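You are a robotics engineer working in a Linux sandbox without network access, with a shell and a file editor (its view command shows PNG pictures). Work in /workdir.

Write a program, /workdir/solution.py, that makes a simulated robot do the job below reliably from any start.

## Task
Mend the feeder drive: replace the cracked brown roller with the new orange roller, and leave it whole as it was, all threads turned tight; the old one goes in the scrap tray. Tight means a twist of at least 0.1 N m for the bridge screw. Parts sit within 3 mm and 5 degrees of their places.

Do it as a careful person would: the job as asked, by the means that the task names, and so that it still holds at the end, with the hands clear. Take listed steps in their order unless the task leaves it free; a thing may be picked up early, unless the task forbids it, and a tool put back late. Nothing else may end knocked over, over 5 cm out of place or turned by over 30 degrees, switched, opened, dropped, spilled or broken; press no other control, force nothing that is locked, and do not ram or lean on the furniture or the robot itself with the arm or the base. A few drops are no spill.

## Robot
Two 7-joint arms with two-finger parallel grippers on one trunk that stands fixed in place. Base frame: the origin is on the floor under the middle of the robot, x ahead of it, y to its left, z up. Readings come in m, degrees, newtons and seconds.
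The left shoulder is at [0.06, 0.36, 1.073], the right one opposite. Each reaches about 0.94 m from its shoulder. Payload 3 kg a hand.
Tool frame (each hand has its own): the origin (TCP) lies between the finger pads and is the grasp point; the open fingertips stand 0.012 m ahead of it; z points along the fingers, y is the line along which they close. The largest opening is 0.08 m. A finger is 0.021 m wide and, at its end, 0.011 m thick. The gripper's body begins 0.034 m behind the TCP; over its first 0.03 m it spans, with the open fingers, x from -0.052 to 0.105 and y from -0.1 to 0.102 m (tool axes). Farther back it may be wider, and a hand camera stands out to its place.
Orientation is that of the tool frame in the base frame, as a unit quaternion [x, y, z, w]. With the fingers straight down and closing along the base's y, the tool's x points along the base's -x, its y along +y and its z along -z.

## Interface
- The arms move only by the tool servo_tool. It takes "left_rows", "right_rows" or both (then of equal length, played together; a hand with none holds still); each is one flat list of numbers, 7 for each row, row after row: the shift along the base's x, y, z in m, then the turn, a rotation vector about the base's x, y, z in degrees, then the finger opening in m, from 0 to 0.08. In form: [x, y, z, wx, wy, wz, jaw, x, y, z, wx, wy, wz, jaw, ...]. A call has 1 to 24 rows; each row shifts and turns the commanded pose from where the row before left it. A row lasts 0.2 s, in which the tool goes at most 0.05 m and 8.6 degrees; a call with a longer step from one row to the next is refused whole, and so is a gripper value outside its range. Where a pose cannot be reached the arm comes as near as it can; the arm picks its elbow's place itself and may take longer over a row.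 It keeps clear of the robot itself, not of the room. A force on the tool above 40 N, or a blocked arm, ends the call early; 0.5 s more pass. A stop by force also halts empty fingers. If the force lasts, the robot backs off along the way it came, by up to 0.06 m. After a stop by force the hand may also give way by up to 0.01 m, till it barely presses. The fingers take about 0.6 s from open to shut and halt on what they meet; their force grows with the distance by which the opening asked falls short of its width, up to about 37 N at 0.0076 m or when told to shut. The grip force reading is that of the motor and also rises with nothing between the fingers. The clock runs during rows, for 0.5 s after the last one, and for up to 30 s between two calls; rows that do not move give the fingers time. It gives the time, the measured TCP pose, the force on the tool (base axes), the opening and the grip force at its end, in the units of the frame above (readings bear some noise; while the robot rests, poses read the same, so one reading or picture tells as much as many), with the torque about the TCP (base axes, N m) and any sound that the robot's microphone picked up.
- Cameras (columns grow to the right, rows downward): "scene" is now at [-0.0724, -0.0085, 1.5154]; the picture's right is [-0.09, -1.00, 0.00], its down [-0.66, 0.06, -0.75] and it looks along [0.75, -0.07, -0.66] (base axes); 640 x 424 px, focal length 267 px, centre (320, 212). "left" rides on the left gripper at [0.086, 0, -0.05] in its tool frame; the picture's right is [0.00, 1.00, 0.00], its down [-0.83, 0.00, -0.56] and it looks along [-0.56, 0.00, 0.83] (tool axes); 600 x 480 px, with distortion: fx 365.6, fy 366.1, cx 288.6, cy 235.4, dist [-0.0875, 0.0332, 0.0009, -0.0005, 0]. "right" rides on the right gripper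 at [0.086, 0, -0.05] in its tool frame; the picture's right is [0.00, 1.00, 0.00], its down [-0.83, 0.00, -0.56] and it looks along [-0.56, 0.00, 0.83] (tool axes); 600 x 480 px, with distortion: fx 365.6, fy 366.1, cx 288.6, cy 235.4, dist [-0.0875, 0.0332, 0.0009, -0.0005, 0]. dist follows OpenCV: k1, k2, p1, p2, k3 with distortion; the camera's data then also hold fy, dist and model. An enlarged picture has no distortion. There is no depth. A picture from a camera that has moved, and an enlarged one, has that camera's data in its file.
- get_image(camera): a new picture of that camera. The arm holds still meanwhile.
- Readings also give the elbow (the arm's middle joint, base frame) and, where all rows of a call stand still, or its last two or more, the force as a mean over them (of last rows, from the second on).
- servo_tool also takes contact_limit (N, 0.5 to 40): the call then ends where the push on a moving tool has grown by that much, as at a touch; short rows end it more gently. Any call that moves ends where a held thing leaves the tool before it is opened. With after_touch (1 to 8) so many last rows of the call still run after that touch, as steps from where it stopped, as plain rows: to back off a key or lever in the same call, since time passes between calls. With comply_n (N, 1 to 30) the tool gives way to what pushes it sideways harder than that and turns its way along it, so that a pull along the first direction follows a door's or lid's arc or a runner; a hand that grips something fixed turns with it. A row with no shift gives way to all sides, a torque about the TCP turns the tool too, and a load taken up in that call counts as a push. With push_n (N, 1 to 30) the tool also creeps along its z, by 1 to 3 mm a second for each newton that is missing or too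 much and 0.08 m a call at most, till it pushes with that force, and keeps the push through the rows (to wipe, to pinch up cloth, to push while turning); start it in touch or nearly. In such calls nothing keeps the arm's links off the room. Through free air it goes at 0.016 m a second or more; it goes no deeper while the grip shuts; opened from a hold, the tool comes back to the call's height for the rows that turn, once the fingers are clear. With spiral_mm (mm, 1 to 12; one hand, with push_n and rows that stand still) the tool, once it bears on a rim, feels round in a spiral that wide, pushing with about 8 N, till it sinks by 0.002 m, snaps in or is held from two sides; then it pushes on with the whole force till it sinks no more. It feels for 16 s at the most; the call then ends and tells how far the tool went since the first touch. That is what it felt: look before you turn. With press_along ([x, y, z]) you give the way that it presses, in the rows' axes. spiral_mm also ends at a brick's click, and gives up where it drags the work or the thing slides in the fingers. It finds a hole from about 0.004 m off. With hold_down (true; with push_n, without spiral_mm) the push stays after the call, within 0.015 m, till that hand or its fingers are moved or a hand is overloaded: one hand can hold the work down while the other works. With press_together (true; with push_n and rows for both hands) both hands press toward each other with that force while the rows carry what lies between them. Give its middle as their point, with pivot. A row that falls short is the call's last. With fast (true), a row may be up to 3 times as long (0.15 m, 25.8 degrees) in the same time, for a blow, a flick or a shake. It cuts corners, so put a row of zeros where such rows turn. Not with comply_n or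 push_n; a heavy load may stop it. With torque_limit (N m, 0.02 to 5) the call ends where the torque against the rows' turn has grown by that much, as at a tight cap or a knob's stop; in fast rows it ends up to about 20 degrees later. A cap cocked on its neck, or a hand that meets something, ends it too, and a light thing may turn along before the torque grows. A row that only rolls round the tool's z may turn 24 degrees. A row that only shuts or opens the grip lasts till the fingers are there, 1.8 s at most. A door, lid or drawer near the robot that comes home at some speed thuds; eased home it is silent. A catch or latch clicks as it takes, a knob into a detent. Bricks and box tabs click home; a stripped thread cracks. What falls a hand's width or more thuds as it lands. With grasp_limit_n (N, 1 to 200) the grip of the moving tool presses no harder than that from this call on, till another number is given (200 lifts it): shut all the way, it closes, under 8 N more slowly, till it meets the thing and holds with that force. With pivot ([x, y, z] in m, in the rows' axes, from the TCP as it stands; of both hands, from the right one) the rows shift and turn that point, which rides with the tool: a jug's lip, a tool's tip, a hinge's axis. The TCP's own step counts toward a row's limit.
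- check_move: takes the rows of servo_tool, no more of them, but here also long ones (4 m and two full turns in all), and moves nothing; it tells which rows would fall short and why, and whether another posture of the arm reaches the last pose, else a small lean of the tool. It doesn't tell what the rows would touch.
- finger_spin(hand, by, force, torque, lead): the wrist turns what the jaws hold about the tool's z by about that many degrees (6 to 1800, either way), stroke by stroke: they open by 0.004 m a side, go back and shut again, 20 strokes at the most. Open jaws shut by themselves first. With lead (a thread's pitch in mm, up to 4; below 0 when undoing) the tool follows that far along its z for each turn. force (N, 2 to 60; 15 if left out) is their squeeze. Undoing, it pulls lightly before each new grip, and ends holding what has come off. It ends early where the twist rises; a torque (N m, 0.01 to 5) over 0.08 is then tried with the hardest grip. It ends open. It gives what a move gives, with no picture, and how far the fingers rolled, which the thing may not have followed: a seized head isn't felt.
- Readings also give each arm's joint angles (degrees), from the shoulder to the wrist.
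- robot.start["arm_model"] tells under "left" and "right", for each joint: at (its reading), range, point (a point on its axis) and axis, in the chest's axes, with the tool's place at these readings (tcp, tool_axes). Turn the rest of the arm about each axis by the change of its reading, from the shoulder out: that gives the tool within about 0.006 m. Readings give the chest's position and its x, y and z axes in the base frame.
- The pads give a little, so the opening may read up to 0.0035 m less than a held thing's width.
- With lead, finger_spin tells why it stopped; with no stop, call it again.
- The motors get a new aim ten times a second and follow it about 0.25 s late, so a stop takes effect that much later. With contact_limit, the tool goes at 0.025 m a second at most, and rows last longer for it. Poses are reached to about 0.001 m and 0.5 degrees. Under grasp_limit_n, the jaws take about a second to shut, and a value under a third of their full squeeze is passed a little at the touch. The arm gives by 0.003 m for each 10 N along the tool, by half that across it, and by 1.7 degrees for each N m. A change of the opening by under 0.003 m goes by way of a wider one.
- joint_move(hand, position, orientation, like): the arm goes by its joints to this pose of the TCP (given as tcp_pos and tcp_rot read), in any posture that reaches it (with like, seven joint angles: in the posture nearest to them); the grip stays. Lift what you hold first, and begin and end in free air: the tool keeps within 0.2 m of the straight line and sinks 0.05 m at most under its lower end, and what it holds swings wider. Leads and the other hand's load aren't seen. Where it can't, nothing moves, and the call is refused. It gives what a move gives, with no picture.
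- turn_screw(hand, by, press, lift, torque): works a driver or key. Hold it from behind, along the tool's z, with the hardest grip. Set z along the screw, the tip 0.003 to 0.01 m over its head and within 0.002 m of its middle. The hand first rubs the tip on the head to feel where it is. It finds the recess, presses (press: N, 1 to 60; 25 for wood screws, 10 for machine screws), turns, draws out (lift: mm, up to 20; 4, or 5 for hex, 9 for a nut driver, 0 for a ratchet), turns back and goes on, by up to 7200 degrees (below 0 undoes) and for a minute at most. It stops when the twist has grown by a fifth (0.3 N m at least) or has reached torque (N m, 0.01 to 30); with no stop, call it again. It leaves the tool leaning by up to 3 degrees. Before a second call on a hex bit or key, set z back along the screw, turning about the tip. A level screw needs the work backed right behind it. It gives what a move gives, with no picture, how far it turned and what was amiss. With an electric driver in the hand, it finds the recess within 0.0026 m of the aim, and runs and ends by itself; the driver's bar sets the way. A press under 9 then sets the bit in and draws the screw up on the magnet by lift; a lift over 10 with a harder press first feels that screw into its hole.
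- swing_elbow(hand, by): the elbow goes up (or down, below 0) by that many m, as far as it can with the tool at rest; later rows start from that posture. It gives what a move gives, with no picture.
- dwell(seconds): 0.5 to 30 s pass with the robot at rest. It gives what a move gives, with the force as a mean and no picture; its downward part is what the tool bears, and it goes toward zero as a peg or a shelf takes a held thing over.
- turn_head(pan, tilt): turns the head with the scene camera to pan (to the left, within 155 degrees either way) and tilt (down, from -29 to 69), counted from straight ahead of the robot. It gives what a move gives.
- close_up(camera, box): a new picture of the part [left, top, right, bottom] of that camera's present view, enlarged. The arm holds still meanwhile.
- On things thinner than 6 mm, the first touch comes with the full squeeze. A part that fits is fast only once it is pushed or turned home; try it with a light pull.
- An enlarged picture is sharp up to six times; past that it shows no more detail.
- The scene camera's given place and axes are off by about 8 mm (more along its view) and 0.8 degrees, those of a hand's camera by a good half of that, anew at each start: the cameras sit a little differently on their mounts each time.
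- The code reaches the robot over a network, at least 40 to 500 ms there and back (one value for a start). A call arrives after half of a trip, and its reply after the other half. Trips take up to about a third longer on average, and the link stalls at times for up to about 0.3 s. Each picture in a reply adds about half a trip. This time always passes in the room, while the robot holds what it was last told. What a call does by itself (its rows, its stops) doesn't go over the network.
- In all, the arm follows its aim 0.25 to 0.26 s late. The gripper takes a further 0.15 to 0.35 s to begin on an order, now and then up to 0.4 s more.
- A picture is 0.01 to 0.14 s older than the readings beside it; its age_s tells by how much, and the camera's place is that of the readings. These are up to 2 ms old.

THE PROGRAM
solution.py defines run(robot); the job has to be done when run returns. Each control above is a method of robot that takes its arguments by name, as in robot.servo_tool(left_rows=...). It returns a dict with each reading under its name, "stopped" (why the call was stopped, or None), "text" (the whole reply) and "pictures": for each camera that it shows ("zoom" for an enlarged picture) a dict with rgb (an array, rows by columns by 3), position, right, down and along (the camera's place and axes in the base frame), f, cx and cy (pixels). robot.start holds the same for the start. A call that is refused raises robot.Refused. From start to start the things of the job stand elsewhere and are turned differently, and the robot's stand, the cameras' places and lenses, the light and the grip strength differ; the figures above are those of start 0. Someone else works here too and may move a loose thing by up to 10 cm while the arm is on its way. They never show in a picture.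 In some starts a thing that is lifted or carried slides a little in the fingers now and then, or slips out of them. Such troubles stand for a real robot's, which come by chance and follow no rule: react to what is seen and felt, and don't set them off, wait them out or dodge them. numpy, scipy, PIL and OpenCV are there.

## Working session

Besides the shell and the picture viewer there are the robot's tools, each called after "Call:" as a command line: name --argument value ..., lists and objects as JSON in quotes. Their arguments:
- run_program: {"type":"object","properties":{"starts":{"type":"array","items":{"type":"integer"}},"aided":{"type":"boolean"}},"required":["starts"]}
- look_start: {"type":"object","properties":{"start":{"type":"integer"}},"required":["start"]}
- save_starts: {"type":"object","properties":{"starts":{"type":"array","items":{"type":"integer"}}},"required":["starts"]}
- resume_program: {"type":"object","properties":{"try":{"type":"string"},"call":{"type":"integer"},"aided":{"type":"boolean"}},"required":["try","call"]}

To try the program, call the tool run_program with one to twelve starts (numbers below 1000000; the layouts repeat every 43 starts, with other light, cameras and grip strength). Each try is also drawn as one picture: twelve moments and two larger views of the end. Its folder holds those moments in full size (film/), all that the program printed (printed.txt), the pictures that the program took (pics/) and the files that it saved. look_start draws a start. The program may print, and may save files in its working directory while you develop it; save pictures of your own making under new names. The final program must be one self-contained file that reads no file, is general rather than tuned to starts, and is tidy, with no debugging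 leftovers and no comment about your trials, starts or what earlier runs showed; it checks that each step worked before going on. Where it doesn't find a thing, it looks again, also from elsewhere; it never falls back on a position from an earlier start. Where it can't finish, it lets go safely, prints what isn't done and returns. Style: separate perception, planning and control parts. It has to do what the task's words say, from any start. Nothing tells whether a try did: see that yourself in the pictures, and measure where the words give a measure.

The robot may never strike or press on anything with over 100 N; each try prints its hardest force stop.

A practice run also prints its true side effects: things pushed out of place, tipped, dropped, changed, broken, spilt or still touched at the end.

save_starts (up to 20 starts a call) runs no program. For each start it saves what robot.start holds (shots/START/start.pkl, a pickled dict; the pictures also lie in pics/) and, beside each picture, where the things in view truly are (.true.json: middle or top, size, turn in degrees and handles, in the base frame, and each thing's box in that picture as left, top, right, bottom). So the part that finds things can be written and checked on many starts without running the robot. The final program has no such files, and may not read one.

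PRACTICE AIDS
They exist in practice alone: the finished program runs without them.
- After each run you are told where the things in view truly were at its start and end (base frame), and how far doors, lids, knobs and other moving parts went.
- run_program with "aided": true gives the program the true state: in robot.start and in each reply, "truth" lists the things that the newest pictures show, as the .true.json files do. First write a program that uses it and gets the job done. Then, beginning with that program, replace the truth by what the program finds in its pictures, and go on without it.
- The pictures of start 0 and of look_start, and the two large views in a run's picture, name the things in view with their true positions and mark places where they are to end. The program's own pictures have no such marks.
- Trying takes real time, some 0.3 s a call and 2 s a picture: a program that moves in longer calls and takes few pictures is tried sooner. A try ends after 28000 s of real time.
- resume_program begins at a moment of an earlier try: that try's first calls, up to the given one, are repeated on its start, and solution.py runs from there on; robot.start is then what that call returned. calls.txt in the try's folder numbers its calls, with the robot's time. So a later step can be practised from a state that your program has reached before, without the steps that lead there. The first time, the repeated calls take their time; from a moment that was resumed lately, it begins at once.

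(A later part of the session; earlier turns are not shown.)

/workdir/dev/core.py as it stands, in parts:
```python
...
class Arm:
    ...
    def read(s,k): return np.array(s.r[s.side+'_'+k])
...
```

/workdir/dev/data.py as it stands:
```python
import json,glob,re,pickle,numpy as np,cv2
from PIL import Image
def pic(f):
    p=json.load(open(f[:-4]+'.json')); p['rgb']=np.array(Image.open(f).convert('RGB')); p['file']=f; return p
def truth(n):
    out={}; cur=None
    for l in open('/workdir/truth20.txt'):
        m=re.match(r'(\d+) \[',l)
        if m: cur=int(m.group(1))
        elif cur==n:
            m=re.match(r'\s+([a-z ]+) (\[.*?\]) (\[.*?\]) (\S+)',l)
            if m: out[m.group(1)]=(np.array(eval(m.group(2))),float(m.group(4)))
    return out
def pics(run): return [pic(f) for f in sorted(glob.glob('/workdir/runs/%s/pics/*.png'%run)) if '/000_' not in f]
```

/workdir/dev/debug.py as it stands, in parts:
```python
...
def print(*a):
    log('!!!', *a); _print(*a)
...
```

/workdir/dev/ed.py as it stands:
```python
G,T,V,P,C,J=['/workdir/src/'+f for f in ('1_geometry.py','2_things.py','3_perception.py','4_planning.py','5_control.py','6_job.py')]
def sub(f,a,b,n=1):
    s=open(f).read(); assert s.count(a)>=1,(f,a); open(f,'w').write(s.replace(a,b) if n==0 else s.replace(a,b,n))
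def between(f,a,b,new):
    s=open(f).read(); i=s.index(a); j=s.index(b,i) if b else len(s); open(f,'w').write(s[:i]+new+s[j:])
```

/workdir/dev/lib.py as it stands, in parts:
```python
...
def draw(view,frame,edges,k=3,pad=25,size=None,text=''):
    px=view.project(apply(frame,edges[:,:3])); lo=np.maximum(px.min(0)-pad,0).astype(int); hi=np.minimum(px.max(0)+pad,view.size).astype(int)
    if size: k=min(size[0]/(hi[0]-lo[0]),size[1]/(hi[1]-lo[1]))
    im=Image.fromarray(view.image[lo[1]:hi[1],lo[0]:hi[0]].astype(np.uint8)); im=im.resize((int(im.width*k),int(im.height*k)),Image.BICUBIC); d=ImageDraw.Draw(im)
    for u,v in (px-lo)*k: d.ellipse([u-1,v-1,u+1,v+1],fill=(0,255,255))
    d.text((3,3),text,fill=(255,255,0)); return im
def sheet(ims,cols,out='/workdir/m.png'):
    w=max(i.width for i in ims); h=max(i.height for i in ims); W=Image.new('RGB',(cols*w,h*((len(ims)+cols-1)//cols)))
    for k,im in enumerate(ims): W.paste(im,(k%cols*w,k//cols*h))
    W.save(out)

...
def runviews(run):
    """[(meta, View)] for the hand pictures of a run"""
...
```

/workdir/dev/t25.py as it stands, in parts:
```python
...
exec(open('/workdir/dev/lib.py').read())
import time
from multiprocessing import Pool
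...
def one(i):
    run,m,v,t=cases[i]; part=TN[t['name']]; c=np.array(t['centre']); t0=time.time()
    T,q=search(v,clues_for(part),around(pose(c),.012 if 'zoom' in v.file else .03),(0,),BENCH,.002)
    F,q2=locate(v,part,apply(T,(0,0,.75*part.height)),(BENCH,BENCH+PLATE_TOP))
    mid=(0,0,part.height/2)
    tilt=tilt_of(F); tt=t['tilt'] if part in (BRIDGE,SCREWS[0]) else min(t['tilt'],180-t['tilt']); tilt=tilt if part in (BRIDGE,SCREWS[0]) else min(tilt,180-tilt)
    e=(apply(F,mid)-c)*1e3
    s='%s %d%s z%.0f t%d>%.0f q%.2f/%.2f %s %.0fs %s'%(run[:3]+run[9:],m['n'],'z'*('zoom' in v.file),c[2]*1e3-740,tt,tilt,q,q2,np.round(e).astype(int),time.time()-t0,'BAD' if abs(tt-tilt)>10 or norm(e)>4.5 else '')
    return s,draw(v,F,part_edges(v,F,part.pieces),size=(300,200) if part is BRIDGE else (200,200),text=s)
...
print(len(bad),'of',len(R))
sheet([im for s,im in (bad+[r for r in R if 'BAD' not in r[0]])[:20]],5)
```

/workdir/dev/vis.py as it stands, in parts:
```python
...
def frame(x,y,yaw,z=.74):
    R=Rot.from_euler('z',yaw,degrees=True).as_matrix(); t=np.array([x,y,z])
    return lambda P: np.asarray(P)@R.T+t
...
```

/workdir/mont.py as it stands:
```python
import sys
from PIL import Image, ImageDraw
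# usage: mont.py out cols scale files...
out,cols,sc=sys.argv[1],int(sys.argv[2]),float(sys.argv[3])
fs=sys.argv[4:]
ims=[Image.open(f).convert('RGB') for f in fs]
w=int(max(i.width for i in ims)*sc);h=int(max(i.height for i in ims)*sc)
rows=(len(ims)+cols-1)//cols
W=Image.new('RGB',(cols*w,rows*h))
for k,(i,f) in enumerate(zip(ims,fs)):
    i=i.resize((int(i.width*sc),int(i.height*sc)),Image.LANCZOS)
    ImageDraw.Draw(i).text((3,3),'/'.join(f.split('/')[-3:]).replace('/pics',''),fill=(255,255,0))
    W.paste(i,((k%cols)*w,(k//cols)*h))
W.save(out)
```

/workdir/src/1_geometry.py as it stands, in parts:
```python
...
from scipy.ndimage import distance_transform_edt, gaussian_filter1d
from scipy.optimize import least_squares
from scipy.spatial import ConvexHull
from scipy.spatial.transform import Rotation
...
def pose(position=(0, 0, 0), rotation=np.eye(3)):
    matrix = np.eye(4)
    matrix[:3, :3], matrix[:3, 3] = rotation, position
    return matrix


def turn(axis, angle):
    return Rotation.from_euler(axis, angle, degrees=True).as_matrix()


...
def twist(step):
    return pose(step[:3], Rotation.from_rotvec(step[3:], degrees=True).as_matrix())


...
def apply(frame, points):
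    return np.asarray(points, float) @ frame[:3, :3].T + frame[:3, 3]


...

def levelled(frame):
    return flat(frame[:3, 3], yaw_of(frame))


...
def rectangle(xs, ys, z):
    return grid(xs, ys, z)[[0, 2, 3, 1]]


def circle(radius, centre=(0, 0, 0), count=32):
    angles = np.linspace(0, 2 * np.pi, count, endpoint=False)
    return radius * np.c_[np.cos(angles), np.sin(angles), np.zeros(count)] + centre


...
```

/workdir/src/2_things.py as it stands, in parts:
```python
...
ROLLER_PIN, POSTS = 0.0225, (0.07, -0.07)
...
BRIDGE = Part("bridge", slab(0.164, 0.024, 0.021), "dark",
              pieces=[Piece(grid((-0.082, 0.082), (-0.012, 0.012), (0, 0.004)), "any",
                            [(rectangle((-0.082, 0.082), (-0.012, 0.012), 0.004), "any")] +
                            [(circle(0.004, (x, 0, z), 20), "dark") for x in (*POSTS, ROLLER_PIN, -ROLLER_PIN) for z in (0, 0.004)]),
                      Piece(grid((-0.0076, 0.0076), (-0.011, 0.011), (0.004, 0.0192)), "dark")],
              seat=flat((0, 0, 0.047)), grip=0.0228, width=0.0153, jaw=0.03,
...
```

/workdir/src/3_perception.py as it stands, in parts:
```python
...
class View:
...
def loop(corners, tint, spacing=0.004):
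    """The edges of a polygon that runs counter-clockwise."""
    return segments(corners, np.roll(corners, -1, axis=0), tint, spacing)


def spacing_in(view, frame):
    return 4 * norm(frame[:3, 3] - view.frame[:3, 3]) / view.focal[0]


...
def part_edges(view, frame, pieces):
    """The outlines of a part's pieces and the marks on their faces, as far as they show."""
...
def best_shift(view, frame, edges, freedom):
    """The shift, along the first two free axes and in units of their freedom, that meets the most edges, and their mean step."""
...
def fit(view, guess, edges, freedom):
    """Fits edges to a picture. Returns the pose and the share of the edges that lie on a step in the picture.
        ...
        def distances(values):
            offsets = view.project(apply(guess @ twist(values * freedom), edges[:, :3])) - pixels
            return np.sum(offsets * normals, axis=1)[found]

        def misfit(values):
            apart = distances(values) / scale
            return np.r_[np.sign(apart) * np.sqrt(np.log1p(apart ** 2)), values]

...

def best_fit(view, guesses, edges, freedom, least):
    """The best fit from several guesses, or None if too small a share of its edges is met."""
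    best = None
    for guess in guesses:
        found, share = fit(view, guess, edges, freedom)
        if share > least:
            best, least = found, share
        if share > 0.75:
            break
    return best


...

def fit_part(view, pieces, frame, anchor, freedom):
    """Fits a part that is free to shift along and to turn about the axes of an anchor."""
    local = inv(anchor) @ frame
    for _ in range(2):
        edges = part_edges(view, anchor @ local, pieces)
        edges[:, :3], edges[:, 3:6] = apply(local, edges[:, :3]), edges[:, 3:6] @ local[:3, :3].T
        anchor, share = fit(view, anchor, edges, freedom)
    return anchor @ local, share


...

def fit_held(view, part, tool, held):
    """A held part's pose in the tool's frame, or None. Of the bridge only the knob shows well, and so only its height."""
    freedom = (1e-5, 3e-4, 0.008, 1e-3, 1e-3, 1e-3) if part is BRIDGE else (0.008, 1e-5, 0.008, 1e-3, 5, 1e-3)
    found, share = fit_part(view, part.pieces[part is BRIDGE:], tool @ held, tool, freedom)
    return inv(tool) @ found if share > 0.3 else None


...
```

View /workdir/m.png

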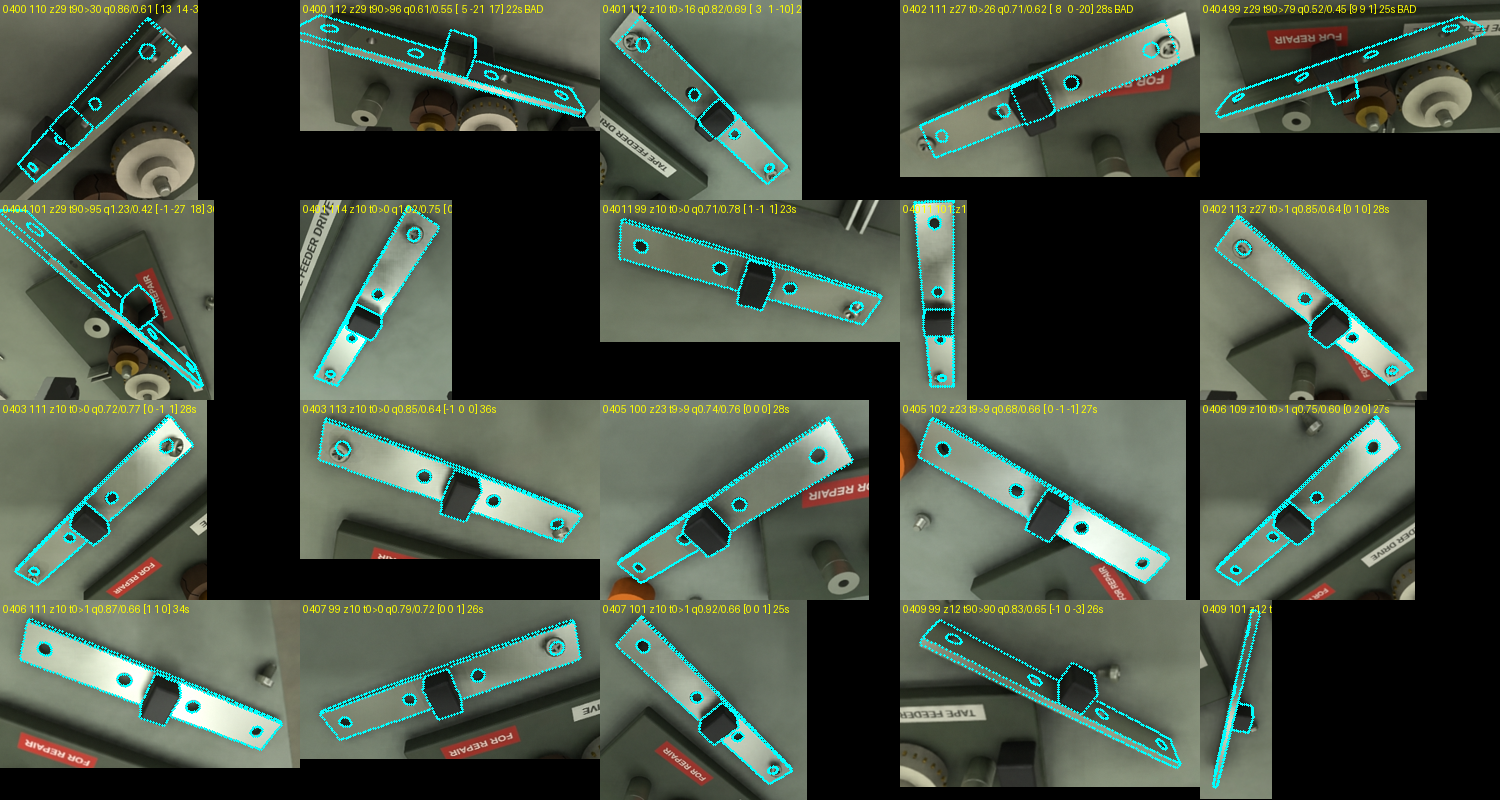

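```bash
cd /workdir && cat > /tmp/p.py <<'EOF'
exec(open('/workdir/dev/ed.py').read())
between(V,'def fit_part','def fit_held','''def anchored_edges(view, pieces, anchor, local):
    """A part's edges in the frame of an anchor, in which it has a local pose."""
    edges = part_edges(view, anchor @ local, pieces)
    return np.c_[apply(local, edges[:, :3]), edges[:, 3:6] @ local[:3, :3].T, edges[:, 6:]]


def fit_part(view, pieces, anchor, local, freedom):
    """Fits a part that is free to shift along and to turn about the axes of an anchor."""
    for _ in range(2):
        anchor, share = fit(view, anchor, anchored_edges(view, pieces, anchor, local), freedom)
    return anchor @ local, share


def fit_resting(view, part, guess):
    """Fits a part that rests about as guessed. One that lies flat stays so, and at its height."""
    rise, tilt = (1e-5, 1e-3) if is_flat(guess) else (0.003, 8)
    anchor = pose(apply(guess, part.waist))
    return fit_part(view, part.pieces, anchor, inv(anchor) @ guess, (0.006, 0.006, rise, tilt, tilt, 3 if part is BRIDGE else tilt))


def locate(view, part, point, levels):
    """The pose of a part that shows at a point, in whichever way it rests on one of some levels, and its share of edges."""
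    camera, fits = view.frame[:3, 3], []
    freedom = np.array([0.8, 0.8, 0, 0, 0, 0]) * part.radius
    for level, (pitch, roll) in product(levels, part.rests):
        guesses = []
        for yaw in range(0, 360, 4 if part is BRIDGE else 20 if roll % 180 else 360):
            local = pose(rotation=turn("xyz", (roll, pitch, yaw))) @ pose(-part.waist)
            height = level - apply(local, part.corners)[:, 2].min()
            anchor = pose(camera + (point - camera) * (height - camera[2]) / (point[2] - camera[2]))
            edges = anchored_edges(view, part.pieces, anchor, local)
            shift, step = best_shift(view, anchor, edges[::len(edges) // 60 + 1], freedom)
            guesses.append((step, anchor @ twist(shift * freedom) @ local))
        fits += [fit_resting(view, part, guess) for _, guess in sorted(guesses, key=lambda guess: guess[0])[-2:]]
    return max(fits, key=lambda found: found[1] + 0.08 * is_flat(found[0]))


''')
sub(V,'fit_part(view, part.pieces[part is BRIDGE:], tool @ held, tool, freedom)','fit_part(view, part.pieces[part is BRIDGE:], tool, held, freedom)')
sub(G,'def levelled(','''def is_flat(frame):
    return abs(frame[2, 2]) > 0.999


def levelled(''')
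EOF
python3 /tmp/p.py; python3 dev/t25.py "steel" 1;
```

```text
0400 110 z29 t90>30 q0.86/0.61 [ 13  14 -37] 27s BAD
0400 112 z29 t90>38 q0.61/0.68 [ 6  2 -6] 26s BAD
0401 112 z10 t0>2 q0.82/0.63 [-1  0 -1] 28s 
0401 114 z10 t0>0 q1.02/0.77 [ 0 -1  1] 27s 
04011 99 z10 t0>0 q0.71/0.68 [ 1 -1  1] 28s 
04011 101 z10 t0>1 q1.02/0.83 [ 0 -1  1] 25s 
0402 111 z27 t0>1 q0.71/0.56 [-1  0  0] 27s 
0402 113 z27 t0>1 q0.85/0.64 [0 1 0] 30s 
0403 111 z10 t0>0 q0.72/0.64 [ 0 -1  1] 30s 
0403 113 z10 t0>0 q0.85/0.66 [-1  0  0] 32s 
0404 99 z29 t90>0 q0.52/0.38 [ 8 15 -3] 28s BAD
0404 101 z29 t90>90 q1.23/0.45 [-1  0 -2] 32s 
0405 100 z23 t9>9 q0.74/0.79 [0 0 0] 27s 
0405 102 z23 t9>26 q0.68/0.67 [  4   0 -14] 27s BAD
0406 109 z10 t0>1 q0.75/0.59 [0 2 0] 29s 
0406 111 z10 t0>0 q0.87/0.67 [1 0 0] 31s 
0407 99 z10 t0>0 q0.79/0.73 [0 0 1] 29s 
0407 101 z10 t0>1 q0.92/0.65 [0 0 1] 27s 
0409 99 z12 t90>90 q0.83/0.66 [-1  0 -3] 26s 
0409 101 z12 t90>87 q1.08/0.72 [-1  2 -2] 25s 
4 of 20
```

```bash
cd /workdir && sed 's/^with Pool.*/import cProfile,pstats; cProfile.run("one(3)","\/tmp\/prof"); pstats.Stats("\/tmp\/prof").sort_stats("cumtime").print_stats(18); sys.exit()/' dev/t25.py > /tmp/t.py; python3 /tmp/t.py steel | cut -c1-150 | tail -24
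```

```text
   Ordered by: cumulative time
   List reduced from 415 to 18 due to restriction <18>

   ncalls  tottime  percall  cumtime  percall filename:lineno(function)
        1    0.000    0.000   31.862   31.862 {built-in method builtins.exec}
        1    0.000    0.000   31.862   31.862 <string>:1(<module>)
        1    0.000    0.000   31.862   31.862 /tmp/t.py:14(one)
        1    0.065    0.065   31.728   31.728 /workdir/src/3_perception.py:308(locate)
       24    0.000    0.000   16.527    0.689 /workdir/src/3_perception.py:301(fit_resting)
       24    0.001    0.000   16.525    0.689 /workdir/src/3_perception.py:294(fit_part)
       48    0.011    0.000   16.362    0.341 /workdir/src/3_perception.py:245(fit)
     1128    0.312    0.000   12.732    0.011 /workdir/src/3_perception.py:220(best_shift)
      240    0.158    0.001   12.698    0.053 {built-in method scipy.optimize._minpack._lmder}
```

```bash
cd /workdir && cat > /tmp/p.py <<'EOF'
exec(open('/workdir/dev/ed.py').read())
between(V,'        def misfit(values):','def best_fit','''        apart, step = distances(change), np.zeros(6)
        slopes = np.column_stack([distances(change + unit / 100) - apart for unit in np.eye(6)]) * 100
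        for _ in range(12):
            weighted = slopes.T / (scale ** 2 + (apart + slopes @ step) ** 2)
            step = -np.linalg.solve(weighted @ slopes + np.eye(6), weighted @ apart + change)
        change = change + step
    return guess @ twist(change * freedom), np.sum(np.abs(distances(change)) < 0.8) / len(edges)


''')
sub(G,'from scipy.optimize import least_squares\n','')
sub(V,'''    return max(fits, key=lambda found: found[1] + 0.08 * is_flat(found[0]))
''','''    afloat = [np.abs(apply(frame, part.corners)[:, 2].min() - np.array(levels)).min() for frame, _ in fits]
    return fits[np.argmax([share + 0.08 * is_flat(frame) - 20 * gap for (frame, share), gap in zip(fits, afloat)])]
''')
EOF
python3 /tmp/p.py; python3 dev/t25.py "steel" 1; python3 dev/t25.py "roller" 1;  python3 dev/t25.py "spacer" 1
```

```text
0400 110 z29 t90>90 q0.86/0.60 [ 1 -1 -2] 16s 
0400 112 z29 t90>87 q0.61/0.54 [1 0 0] 16s 
0401 112 z10 t0>0 q0.82/0.60 [-1  0  0] 19s 
0401 114 z10 t0>0 q1.02/0.64 [ 0 -1  1] 17s 
04011 99 z10 t0>0 q0.71/0.68 [ 1 -1  1] 19s 
04011 101 z10 t0>2 q1.02/0.83 [ 0 -1  1] 19s 
0402 111 z27 t0>1 q0.71/0.56 [-1  0  0] 18s 
0402 113 z27 t0>1 q0.85/0.64 [0 1 0] 17s 
0403 111 z10 t0>0 q0.72/0.64 [ 0 -1  1] 19s 
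0403 113 z10 t0>0 q0.85/0.66 [-1  0  0] 22s 
0404 99 z29 t90>0 q0.52/0.38 [ 26   7 -18] 15s BAD
0404 101 z29 t90>90 q1.23/0.45 [-1  0 -2] 18s 
0405 100 z23 t9>9 q0.74/0.76 [0 0 0] 17s 
0405 102 z23 t9>9 q0.68/0.66 [ 0 -1 -1] 17s 
0406 109 z10 t0>0 q0.75/0.57 [0 2 1] 18s 
0406 111 z10 t0>0 q0.87/0.66 [1 0 0] 19s 
0407 99 z10 t0>0 q0.79/0.72 [0 0 1] 20s 
0407 101 z10 t0>1 q0.92/0.78 [ 0 -1  1] 19s 
0409 99 z12 t90>90 q0.83/0.66 [-1  0 -3] 17s 
0409 101 z12 t90>86 q1.08/0.69 [-3 -2  5] 17s BAD
2 of 20
0400 142 z18 t90>48 q0.85/0.44 [7 0 6] 3s BAD
0400 144 z18 t90>90 q0.76/0.48 [16 14  0] 3s BAD
0401 152 z21 t17>17 q0.75/0.72 [-1  0  1] 4s 
0401 154 z21 t17>16 q0.88/0.90 [-1 -1  0] 3s 
04011 139 z26 t0>0 q0.76/0.79 [-1  1 -1] 3s 
04011 141 z26 t0>0 q0.75/0.60 [ 0 -1  2] 3s 
0402 151 z35 t39>38 q1.11/0.99 [-1  0  2] 3s 
0402 153 z35 t39>38 q1.07/0.90 [0 0 0] 3s 
0403 134 z28 t0>0 q0.71/0.29 [ 0  0 -3] 4s 
0403 136 z28 t0>4 q0.82/0.55 [-1 -1  0] 4s 
0403 150 z12 t10>10 q0.83/0.69 [0 1 1] 4s 
0403 152 z12 t10>9 q0.74/0.55 [0 0 1] 4s 
0405 140 z33 t28>27 q1.07/0.93 [-1  1  1] 3s 
0405 142 z33 t28>27 q1.04/0.92 [ 0 -1  1] 3s 
0406 149 z26 t0>0 q0.75/0.78 [0 0 0] 3s 
0406 151 z26 t0>0 q0.71/0.74 [ 0  0 -1] 3s 
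0407 139 z33 t27>26 q0.96/0.79 [0 0 0] 3s 
0407 141 z33 t27>26 q1.07/0.80 [ 0 -1  1] 3s 
2 of 18
0400 126 z4 t0>0 q1.08/0.90 [1 0 0] 1s 
0400 128 z4 t0>0 q1.09/0.88 [1 0 0] 1s 
0401 136 z4 t0>0 q1.06/0.92 [-2 -1  0] 1s 
0401 138 z4 t0>0 q1.08/0.82 [0 0 0] 1s 
04011 123 z9 t0>1 q1.09/0.90 [-1  1  2] 1s 
04011 125 z9 t0>1 q1.09/0.89 [ 0 -2  0] 1s 
0402 135 z21 t0>0 q1.10/0.73 [ 1  0 -1] 1s 
0402 137 z21 t0>0 q1.11/0.60 [ 0  0 -1] 1s 
0403 134 z41 t0>38 q0.82/0.53 [ 15   1 -16] 1s BAD
0403 136 z41 t0>88 q0.79/0.55 [  4  11 -13] 1s BAD
0404 123 z21 t0>0 q1.10/0.73 [ 0  0 -1] 1s 
0404 125 z21 t0>0 q1.10/0.61 [ 0  0 -1] 1s 
0405 124 z26 t90>89 q1.11/0.79 [-1  1  2] 1s 
0405 126 z26 t90>76 q1.00/0.71 [2 0 1] 1s BAD
0406 133 z21 t0>0 q1.10/0.87 [ 1  0 -1] 1s 
0406 135 z21 t0>33 q1.05/0.68 [  6   9 -13] 1s BAD
0407 123 z21 t0>1 q0.97/0.85 [-2  0  2] 1s 
0407 125 z21 t0>2 q0.98/1.00 [0 0 1] 1s 
0409 123 z51 t0>90 q0.72/0.42 [ 28  -5 -26] 1s BAD
0409 125 z51 t0>55 q0.61/0.48 [ 19  38 -44] 1s BAD
6 of 20
```

```bash
cd /workdir && sed -i 's/(BENCH,BENCH+PLATE_TOP))/BENCH+np.array((0,PLATE_TOP,.037,.051)[:4 if c[2]>.775 else 2]))/; s/\[:20\]\],5)/[:int(os.environ.get("N",10))]],5)/; s/^import time/import time,os/' dev/t25.py; python3 dev/t25.py "roller"; cp m.png m1.png; python3 dev/t25.py spacer; python3 mont.py m2.png 1 1 m1.png m.png
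```

```text
0400 142 z18 t90>48 q0.85/0.44 [7 0 6] 3s BAD
0400 144 z18 t90>90 q0.76/0.48 [16 14  0] 3s BAD
2 of 18
0405 126 z26 t90>76 q1.00/0.71 [2 0 1] 2s BAD
0406 135 z21 t0>33 q1.05/0.68 [  6   9 -13] 2s BAD
2 of 20
```

View /workdir/m2.png

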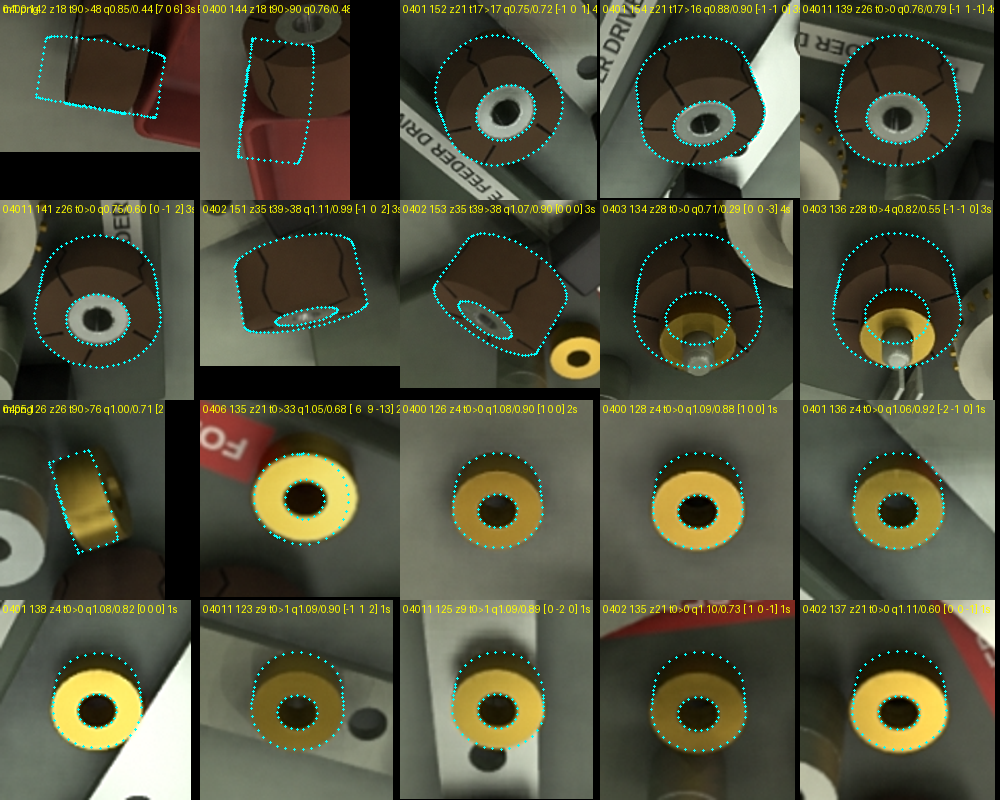

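```bash
cd /workdir && cat > /tmp/p.py <<'EOF'
exec(open('/workdir/dev/ed.py').read())
between(V,'    from_above = apply','        shown = np.vstack','''    camera_z = apply(inv(frame), view.frame[:3, 3])[2]
    edges, nearer = [], None
    for piece in pieces[::-1] if camera_z > 0 else pieces:
        marks = [loop(mark, tint, spacing_in(view, frame)) for mark, tint in piece.marks
                 if camera_z > mark[0, 2] > 0 or camera_z < mark[0, 2] == 0]
''')
EOF
python3 /tmp/p.py; python3 dev/t25.py "roller"; python3 dev/t25.py spacer; N=20 python3 dev/t25.py screw
```

```text
0400 144 z18 t90>90 q0.76/0.48 [16 14  0] 3s BAD
1 of 18
0405 126 z26 t90>76 q1.00/0.71 [2 0 1] 1s BAD
0406 135 z21 t0>33 q1.05/0.68 [  6   9 -13] 1s BAD
2 of 20
0401 116 z6 t0>109 q0.66/0.56 [-23   2  18] 1s BAD
0401 118 z6 t0>70 q0.67/0.57 [ 1  0 -3] 1s BAD
04011 103 z6 t38>114 q0.70/0.69 [-14  -1   9] 1s BAD
04011 105 z6 t38>50 q0.67/0.57 [ 2  1 -2] 1s BAD
04011 107 z4 t71>180 q0.80/0.35 [ 1 -2  2] 1s BAD
04011 109 z4 t71>77 q0.70/0.56 [22 -3  2] 1s BAD
0402 115 z20 t0>93 q0.66/0.71 [21  3 -2] 1s BAD
0402 117 z20 t0>65 q0.75/0.66 [ 27   9 -14] 1s BAD
0403 115 z6 t38>180 q0.72/0.54 [2 2 0] 1s BAD
0403 117 z6 t38>89 q0.85/0.77 [ 0  1 -4] 1s BAD
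0403 119 z6 t0>107 q0.69/0.67 [-11  -2   5] 1s BAD
0403 121 z6 t0>125 q0.76/0.51 [-31  14   2] 1s BAD
0406 115 z4 t71>0 q0.72/0.40 [-1 -7  2] 1s BAD
0407 103 z6 t36>117 q0.74/0.72 [ -1 -36  19] 1s BAD
0407 105 z6 t36>109 q0.73/0.68 [-2 -3 -4] 1s BAD
0407 107 z4 t71>180 q0.86/0.36 [-14   3  18] 1s BAD
0409 103 z4 t71>90 q0.77/0.56 [-6  1  4] 1s BAD
0409 105 z4 t71>102 q0.84/0.61 [ 0 -2  5] 1s BAD
04212 78 z6 t0>180 q0.90/0.35 [-13   3  16] 1s BAD
0422 78 z6 t0>0 q0.87/0.40 [-12   5  16] 1s BAD
0422 82 z6 t0>180 q0.94/0.43 [1 3 0] 1s BAD
0423 78 z6 t0>92 q0.90/0.65 [ 4 -1 -7] 1s BAD
0423 81 z6 t0>180 q0.95/0.39 [1 3 0] 1s BAD
0425 67 z6 t0>53 q0.94/0.67 [  7  -4 -10] 1s BAD
0425 82 z6 t0>180 q0.91/0.43 [-11   4  16] 1s BAD
25 of 50
```

View /workdir/m.png

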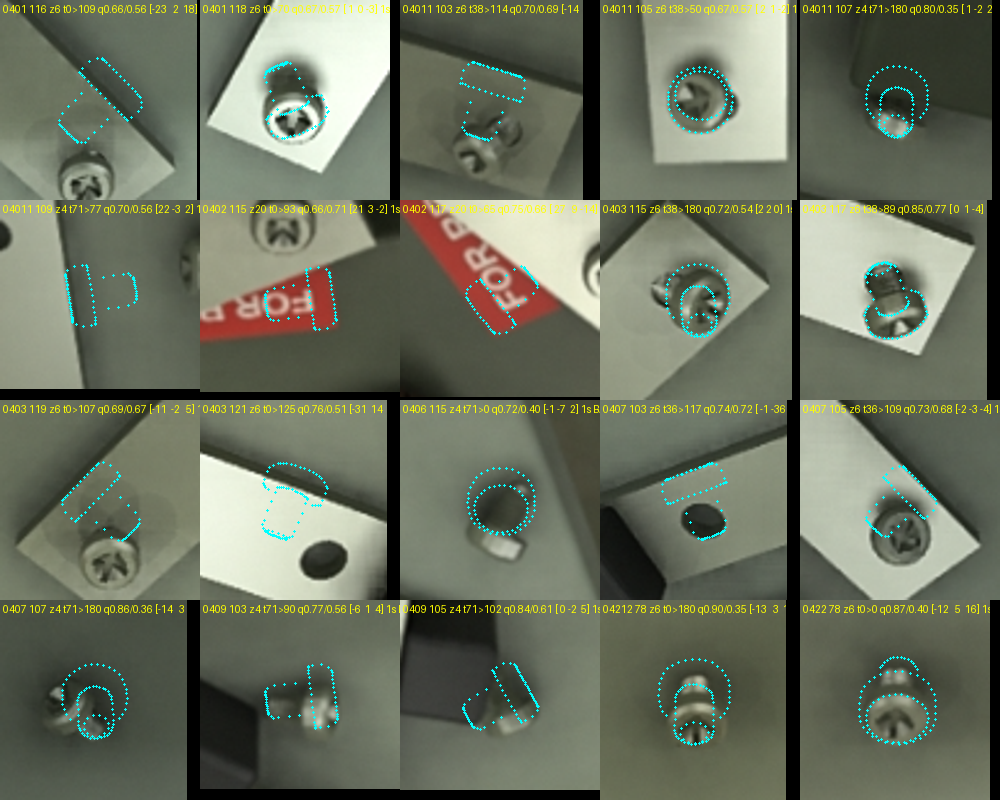

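```bash
cd /workdir && cat > /tmp/t.py <<'EOF'
exec(open('/workdir/dev/lib.py').read())
ims=[]
for m,v in runviews('041_start0'):
    if m['n'] in (186,245,14):
        D=m['places']['feeder drive']
        E=np.vstack([circle(.0075,(u,0,.047)) for u in POSTS]+[circle(.024,(-.0225,0,.03),60),circle(.012,(-.0225,0,.046)),rectangle((-.11,.11),(-.055,.055),.016)])
        ims.append(draw(v,D,E,size=(750,500)))
        print([ (t['name'],np.round(apply(inv(D),t['centre']),3).tolist(),t['size']) for t in m['truth'] if 'sprocket' in t['name'] or 'base' in t['name']])
sheet(ims[:2],2)
EOF
python3 /tmp/t.py
```

```text
Traceback (most recent call last):
  File "/tmp/t.py", line 9, in <module>
    sheet(ims[:2],2)
    ~~~~~^^^^^^^^^^^
  File "<string>", line 13, in sheet
ValueError: max() iterable argument is empty
```

View /workdir/m.png

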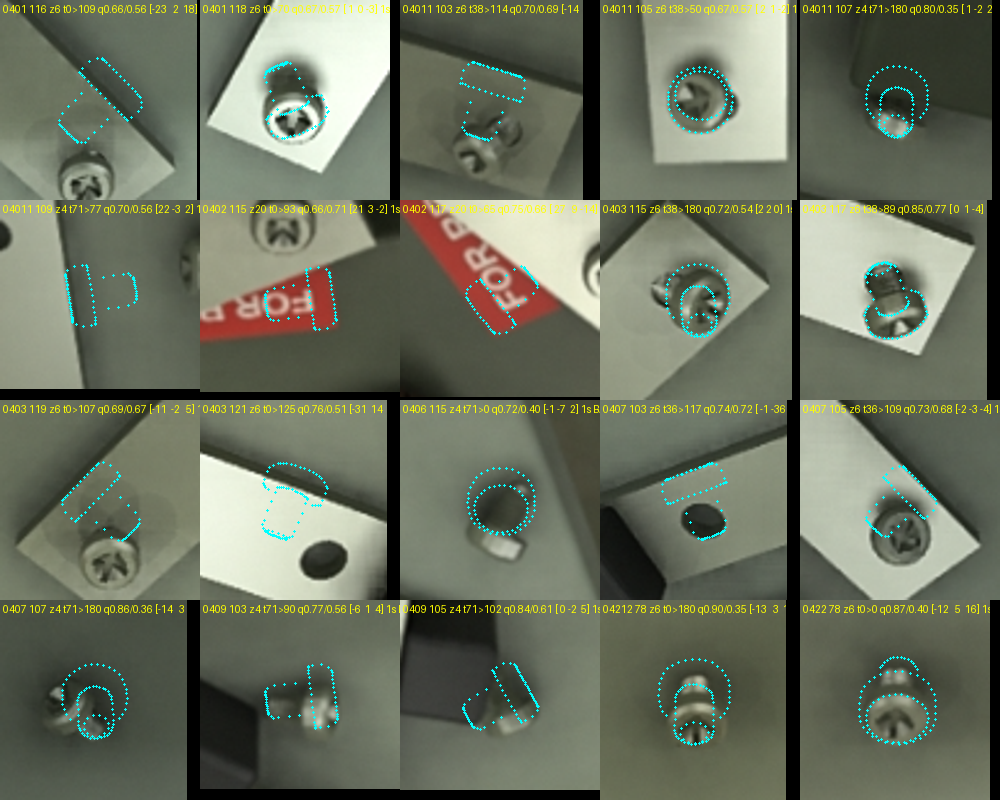

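```bash
cd /workdir && sed -i "s/if m\['n'\] in (186,245,14):/if 'sight' in m['who'] and 'bridge' not in m['stack'] and len(ims)<2 and len(m['stack'])<2:/" /tmp/t.py && python3 /tmp/t.py && python3 -c "
from PIL import Image; im=Image.open('/workdir/m.png'); print(im.size)"
```

```text
[('feeder drive base', [-0.001, -0.001, 0.026], [0.22, 0.11, 0.055]), ('tape sprocket', [-0.024, -0.001, 0.031], [0.046, 0.046, 0.027])]
[('feeder drive base', [-0.001, -0.001, 0.027], [0.22, 0.11, 0.055]), ('tape sprocket', [-0.023, -0.001, 0.032], [0.046, 0.046, 0.027])]
(1074, 500)
```

View /workdir/m.png

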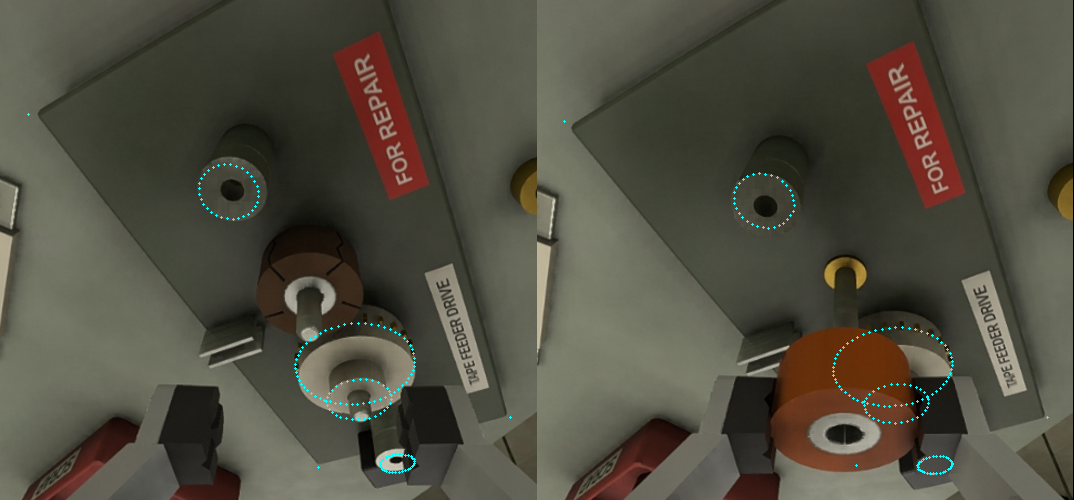

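```bash
cd /workdir && cat > /tmp/t.py <<'EOF'
exec(open('/workdir/dev/lib.py').read())
ims=[]
for r in ('041_start0','039_start12'):
 for m,v in runviews(r):
    if 'calib' in m['who'] and m['aim'][2,3]<.95 and len(ims)<3:
        D=m['places']['feeder drive']
        B=lambda xs,ys,z: np.vstack([loop(rectangle(xs,ys,h),'any',.002)[:,:3] for h in (.016,z)])
        E=np.vstack([B((-.006,.006),(.028,.052),.036),B((-.08,-.05),(.018,.038),.036),rectangle((-.09,.03),(-.0,.055),.016)])
        ims.append(draw(v,D,E,size=(500,400)))
sheet(ims,3)
EOF
python3 /tmp/t.py
```

```text
(no output)
```

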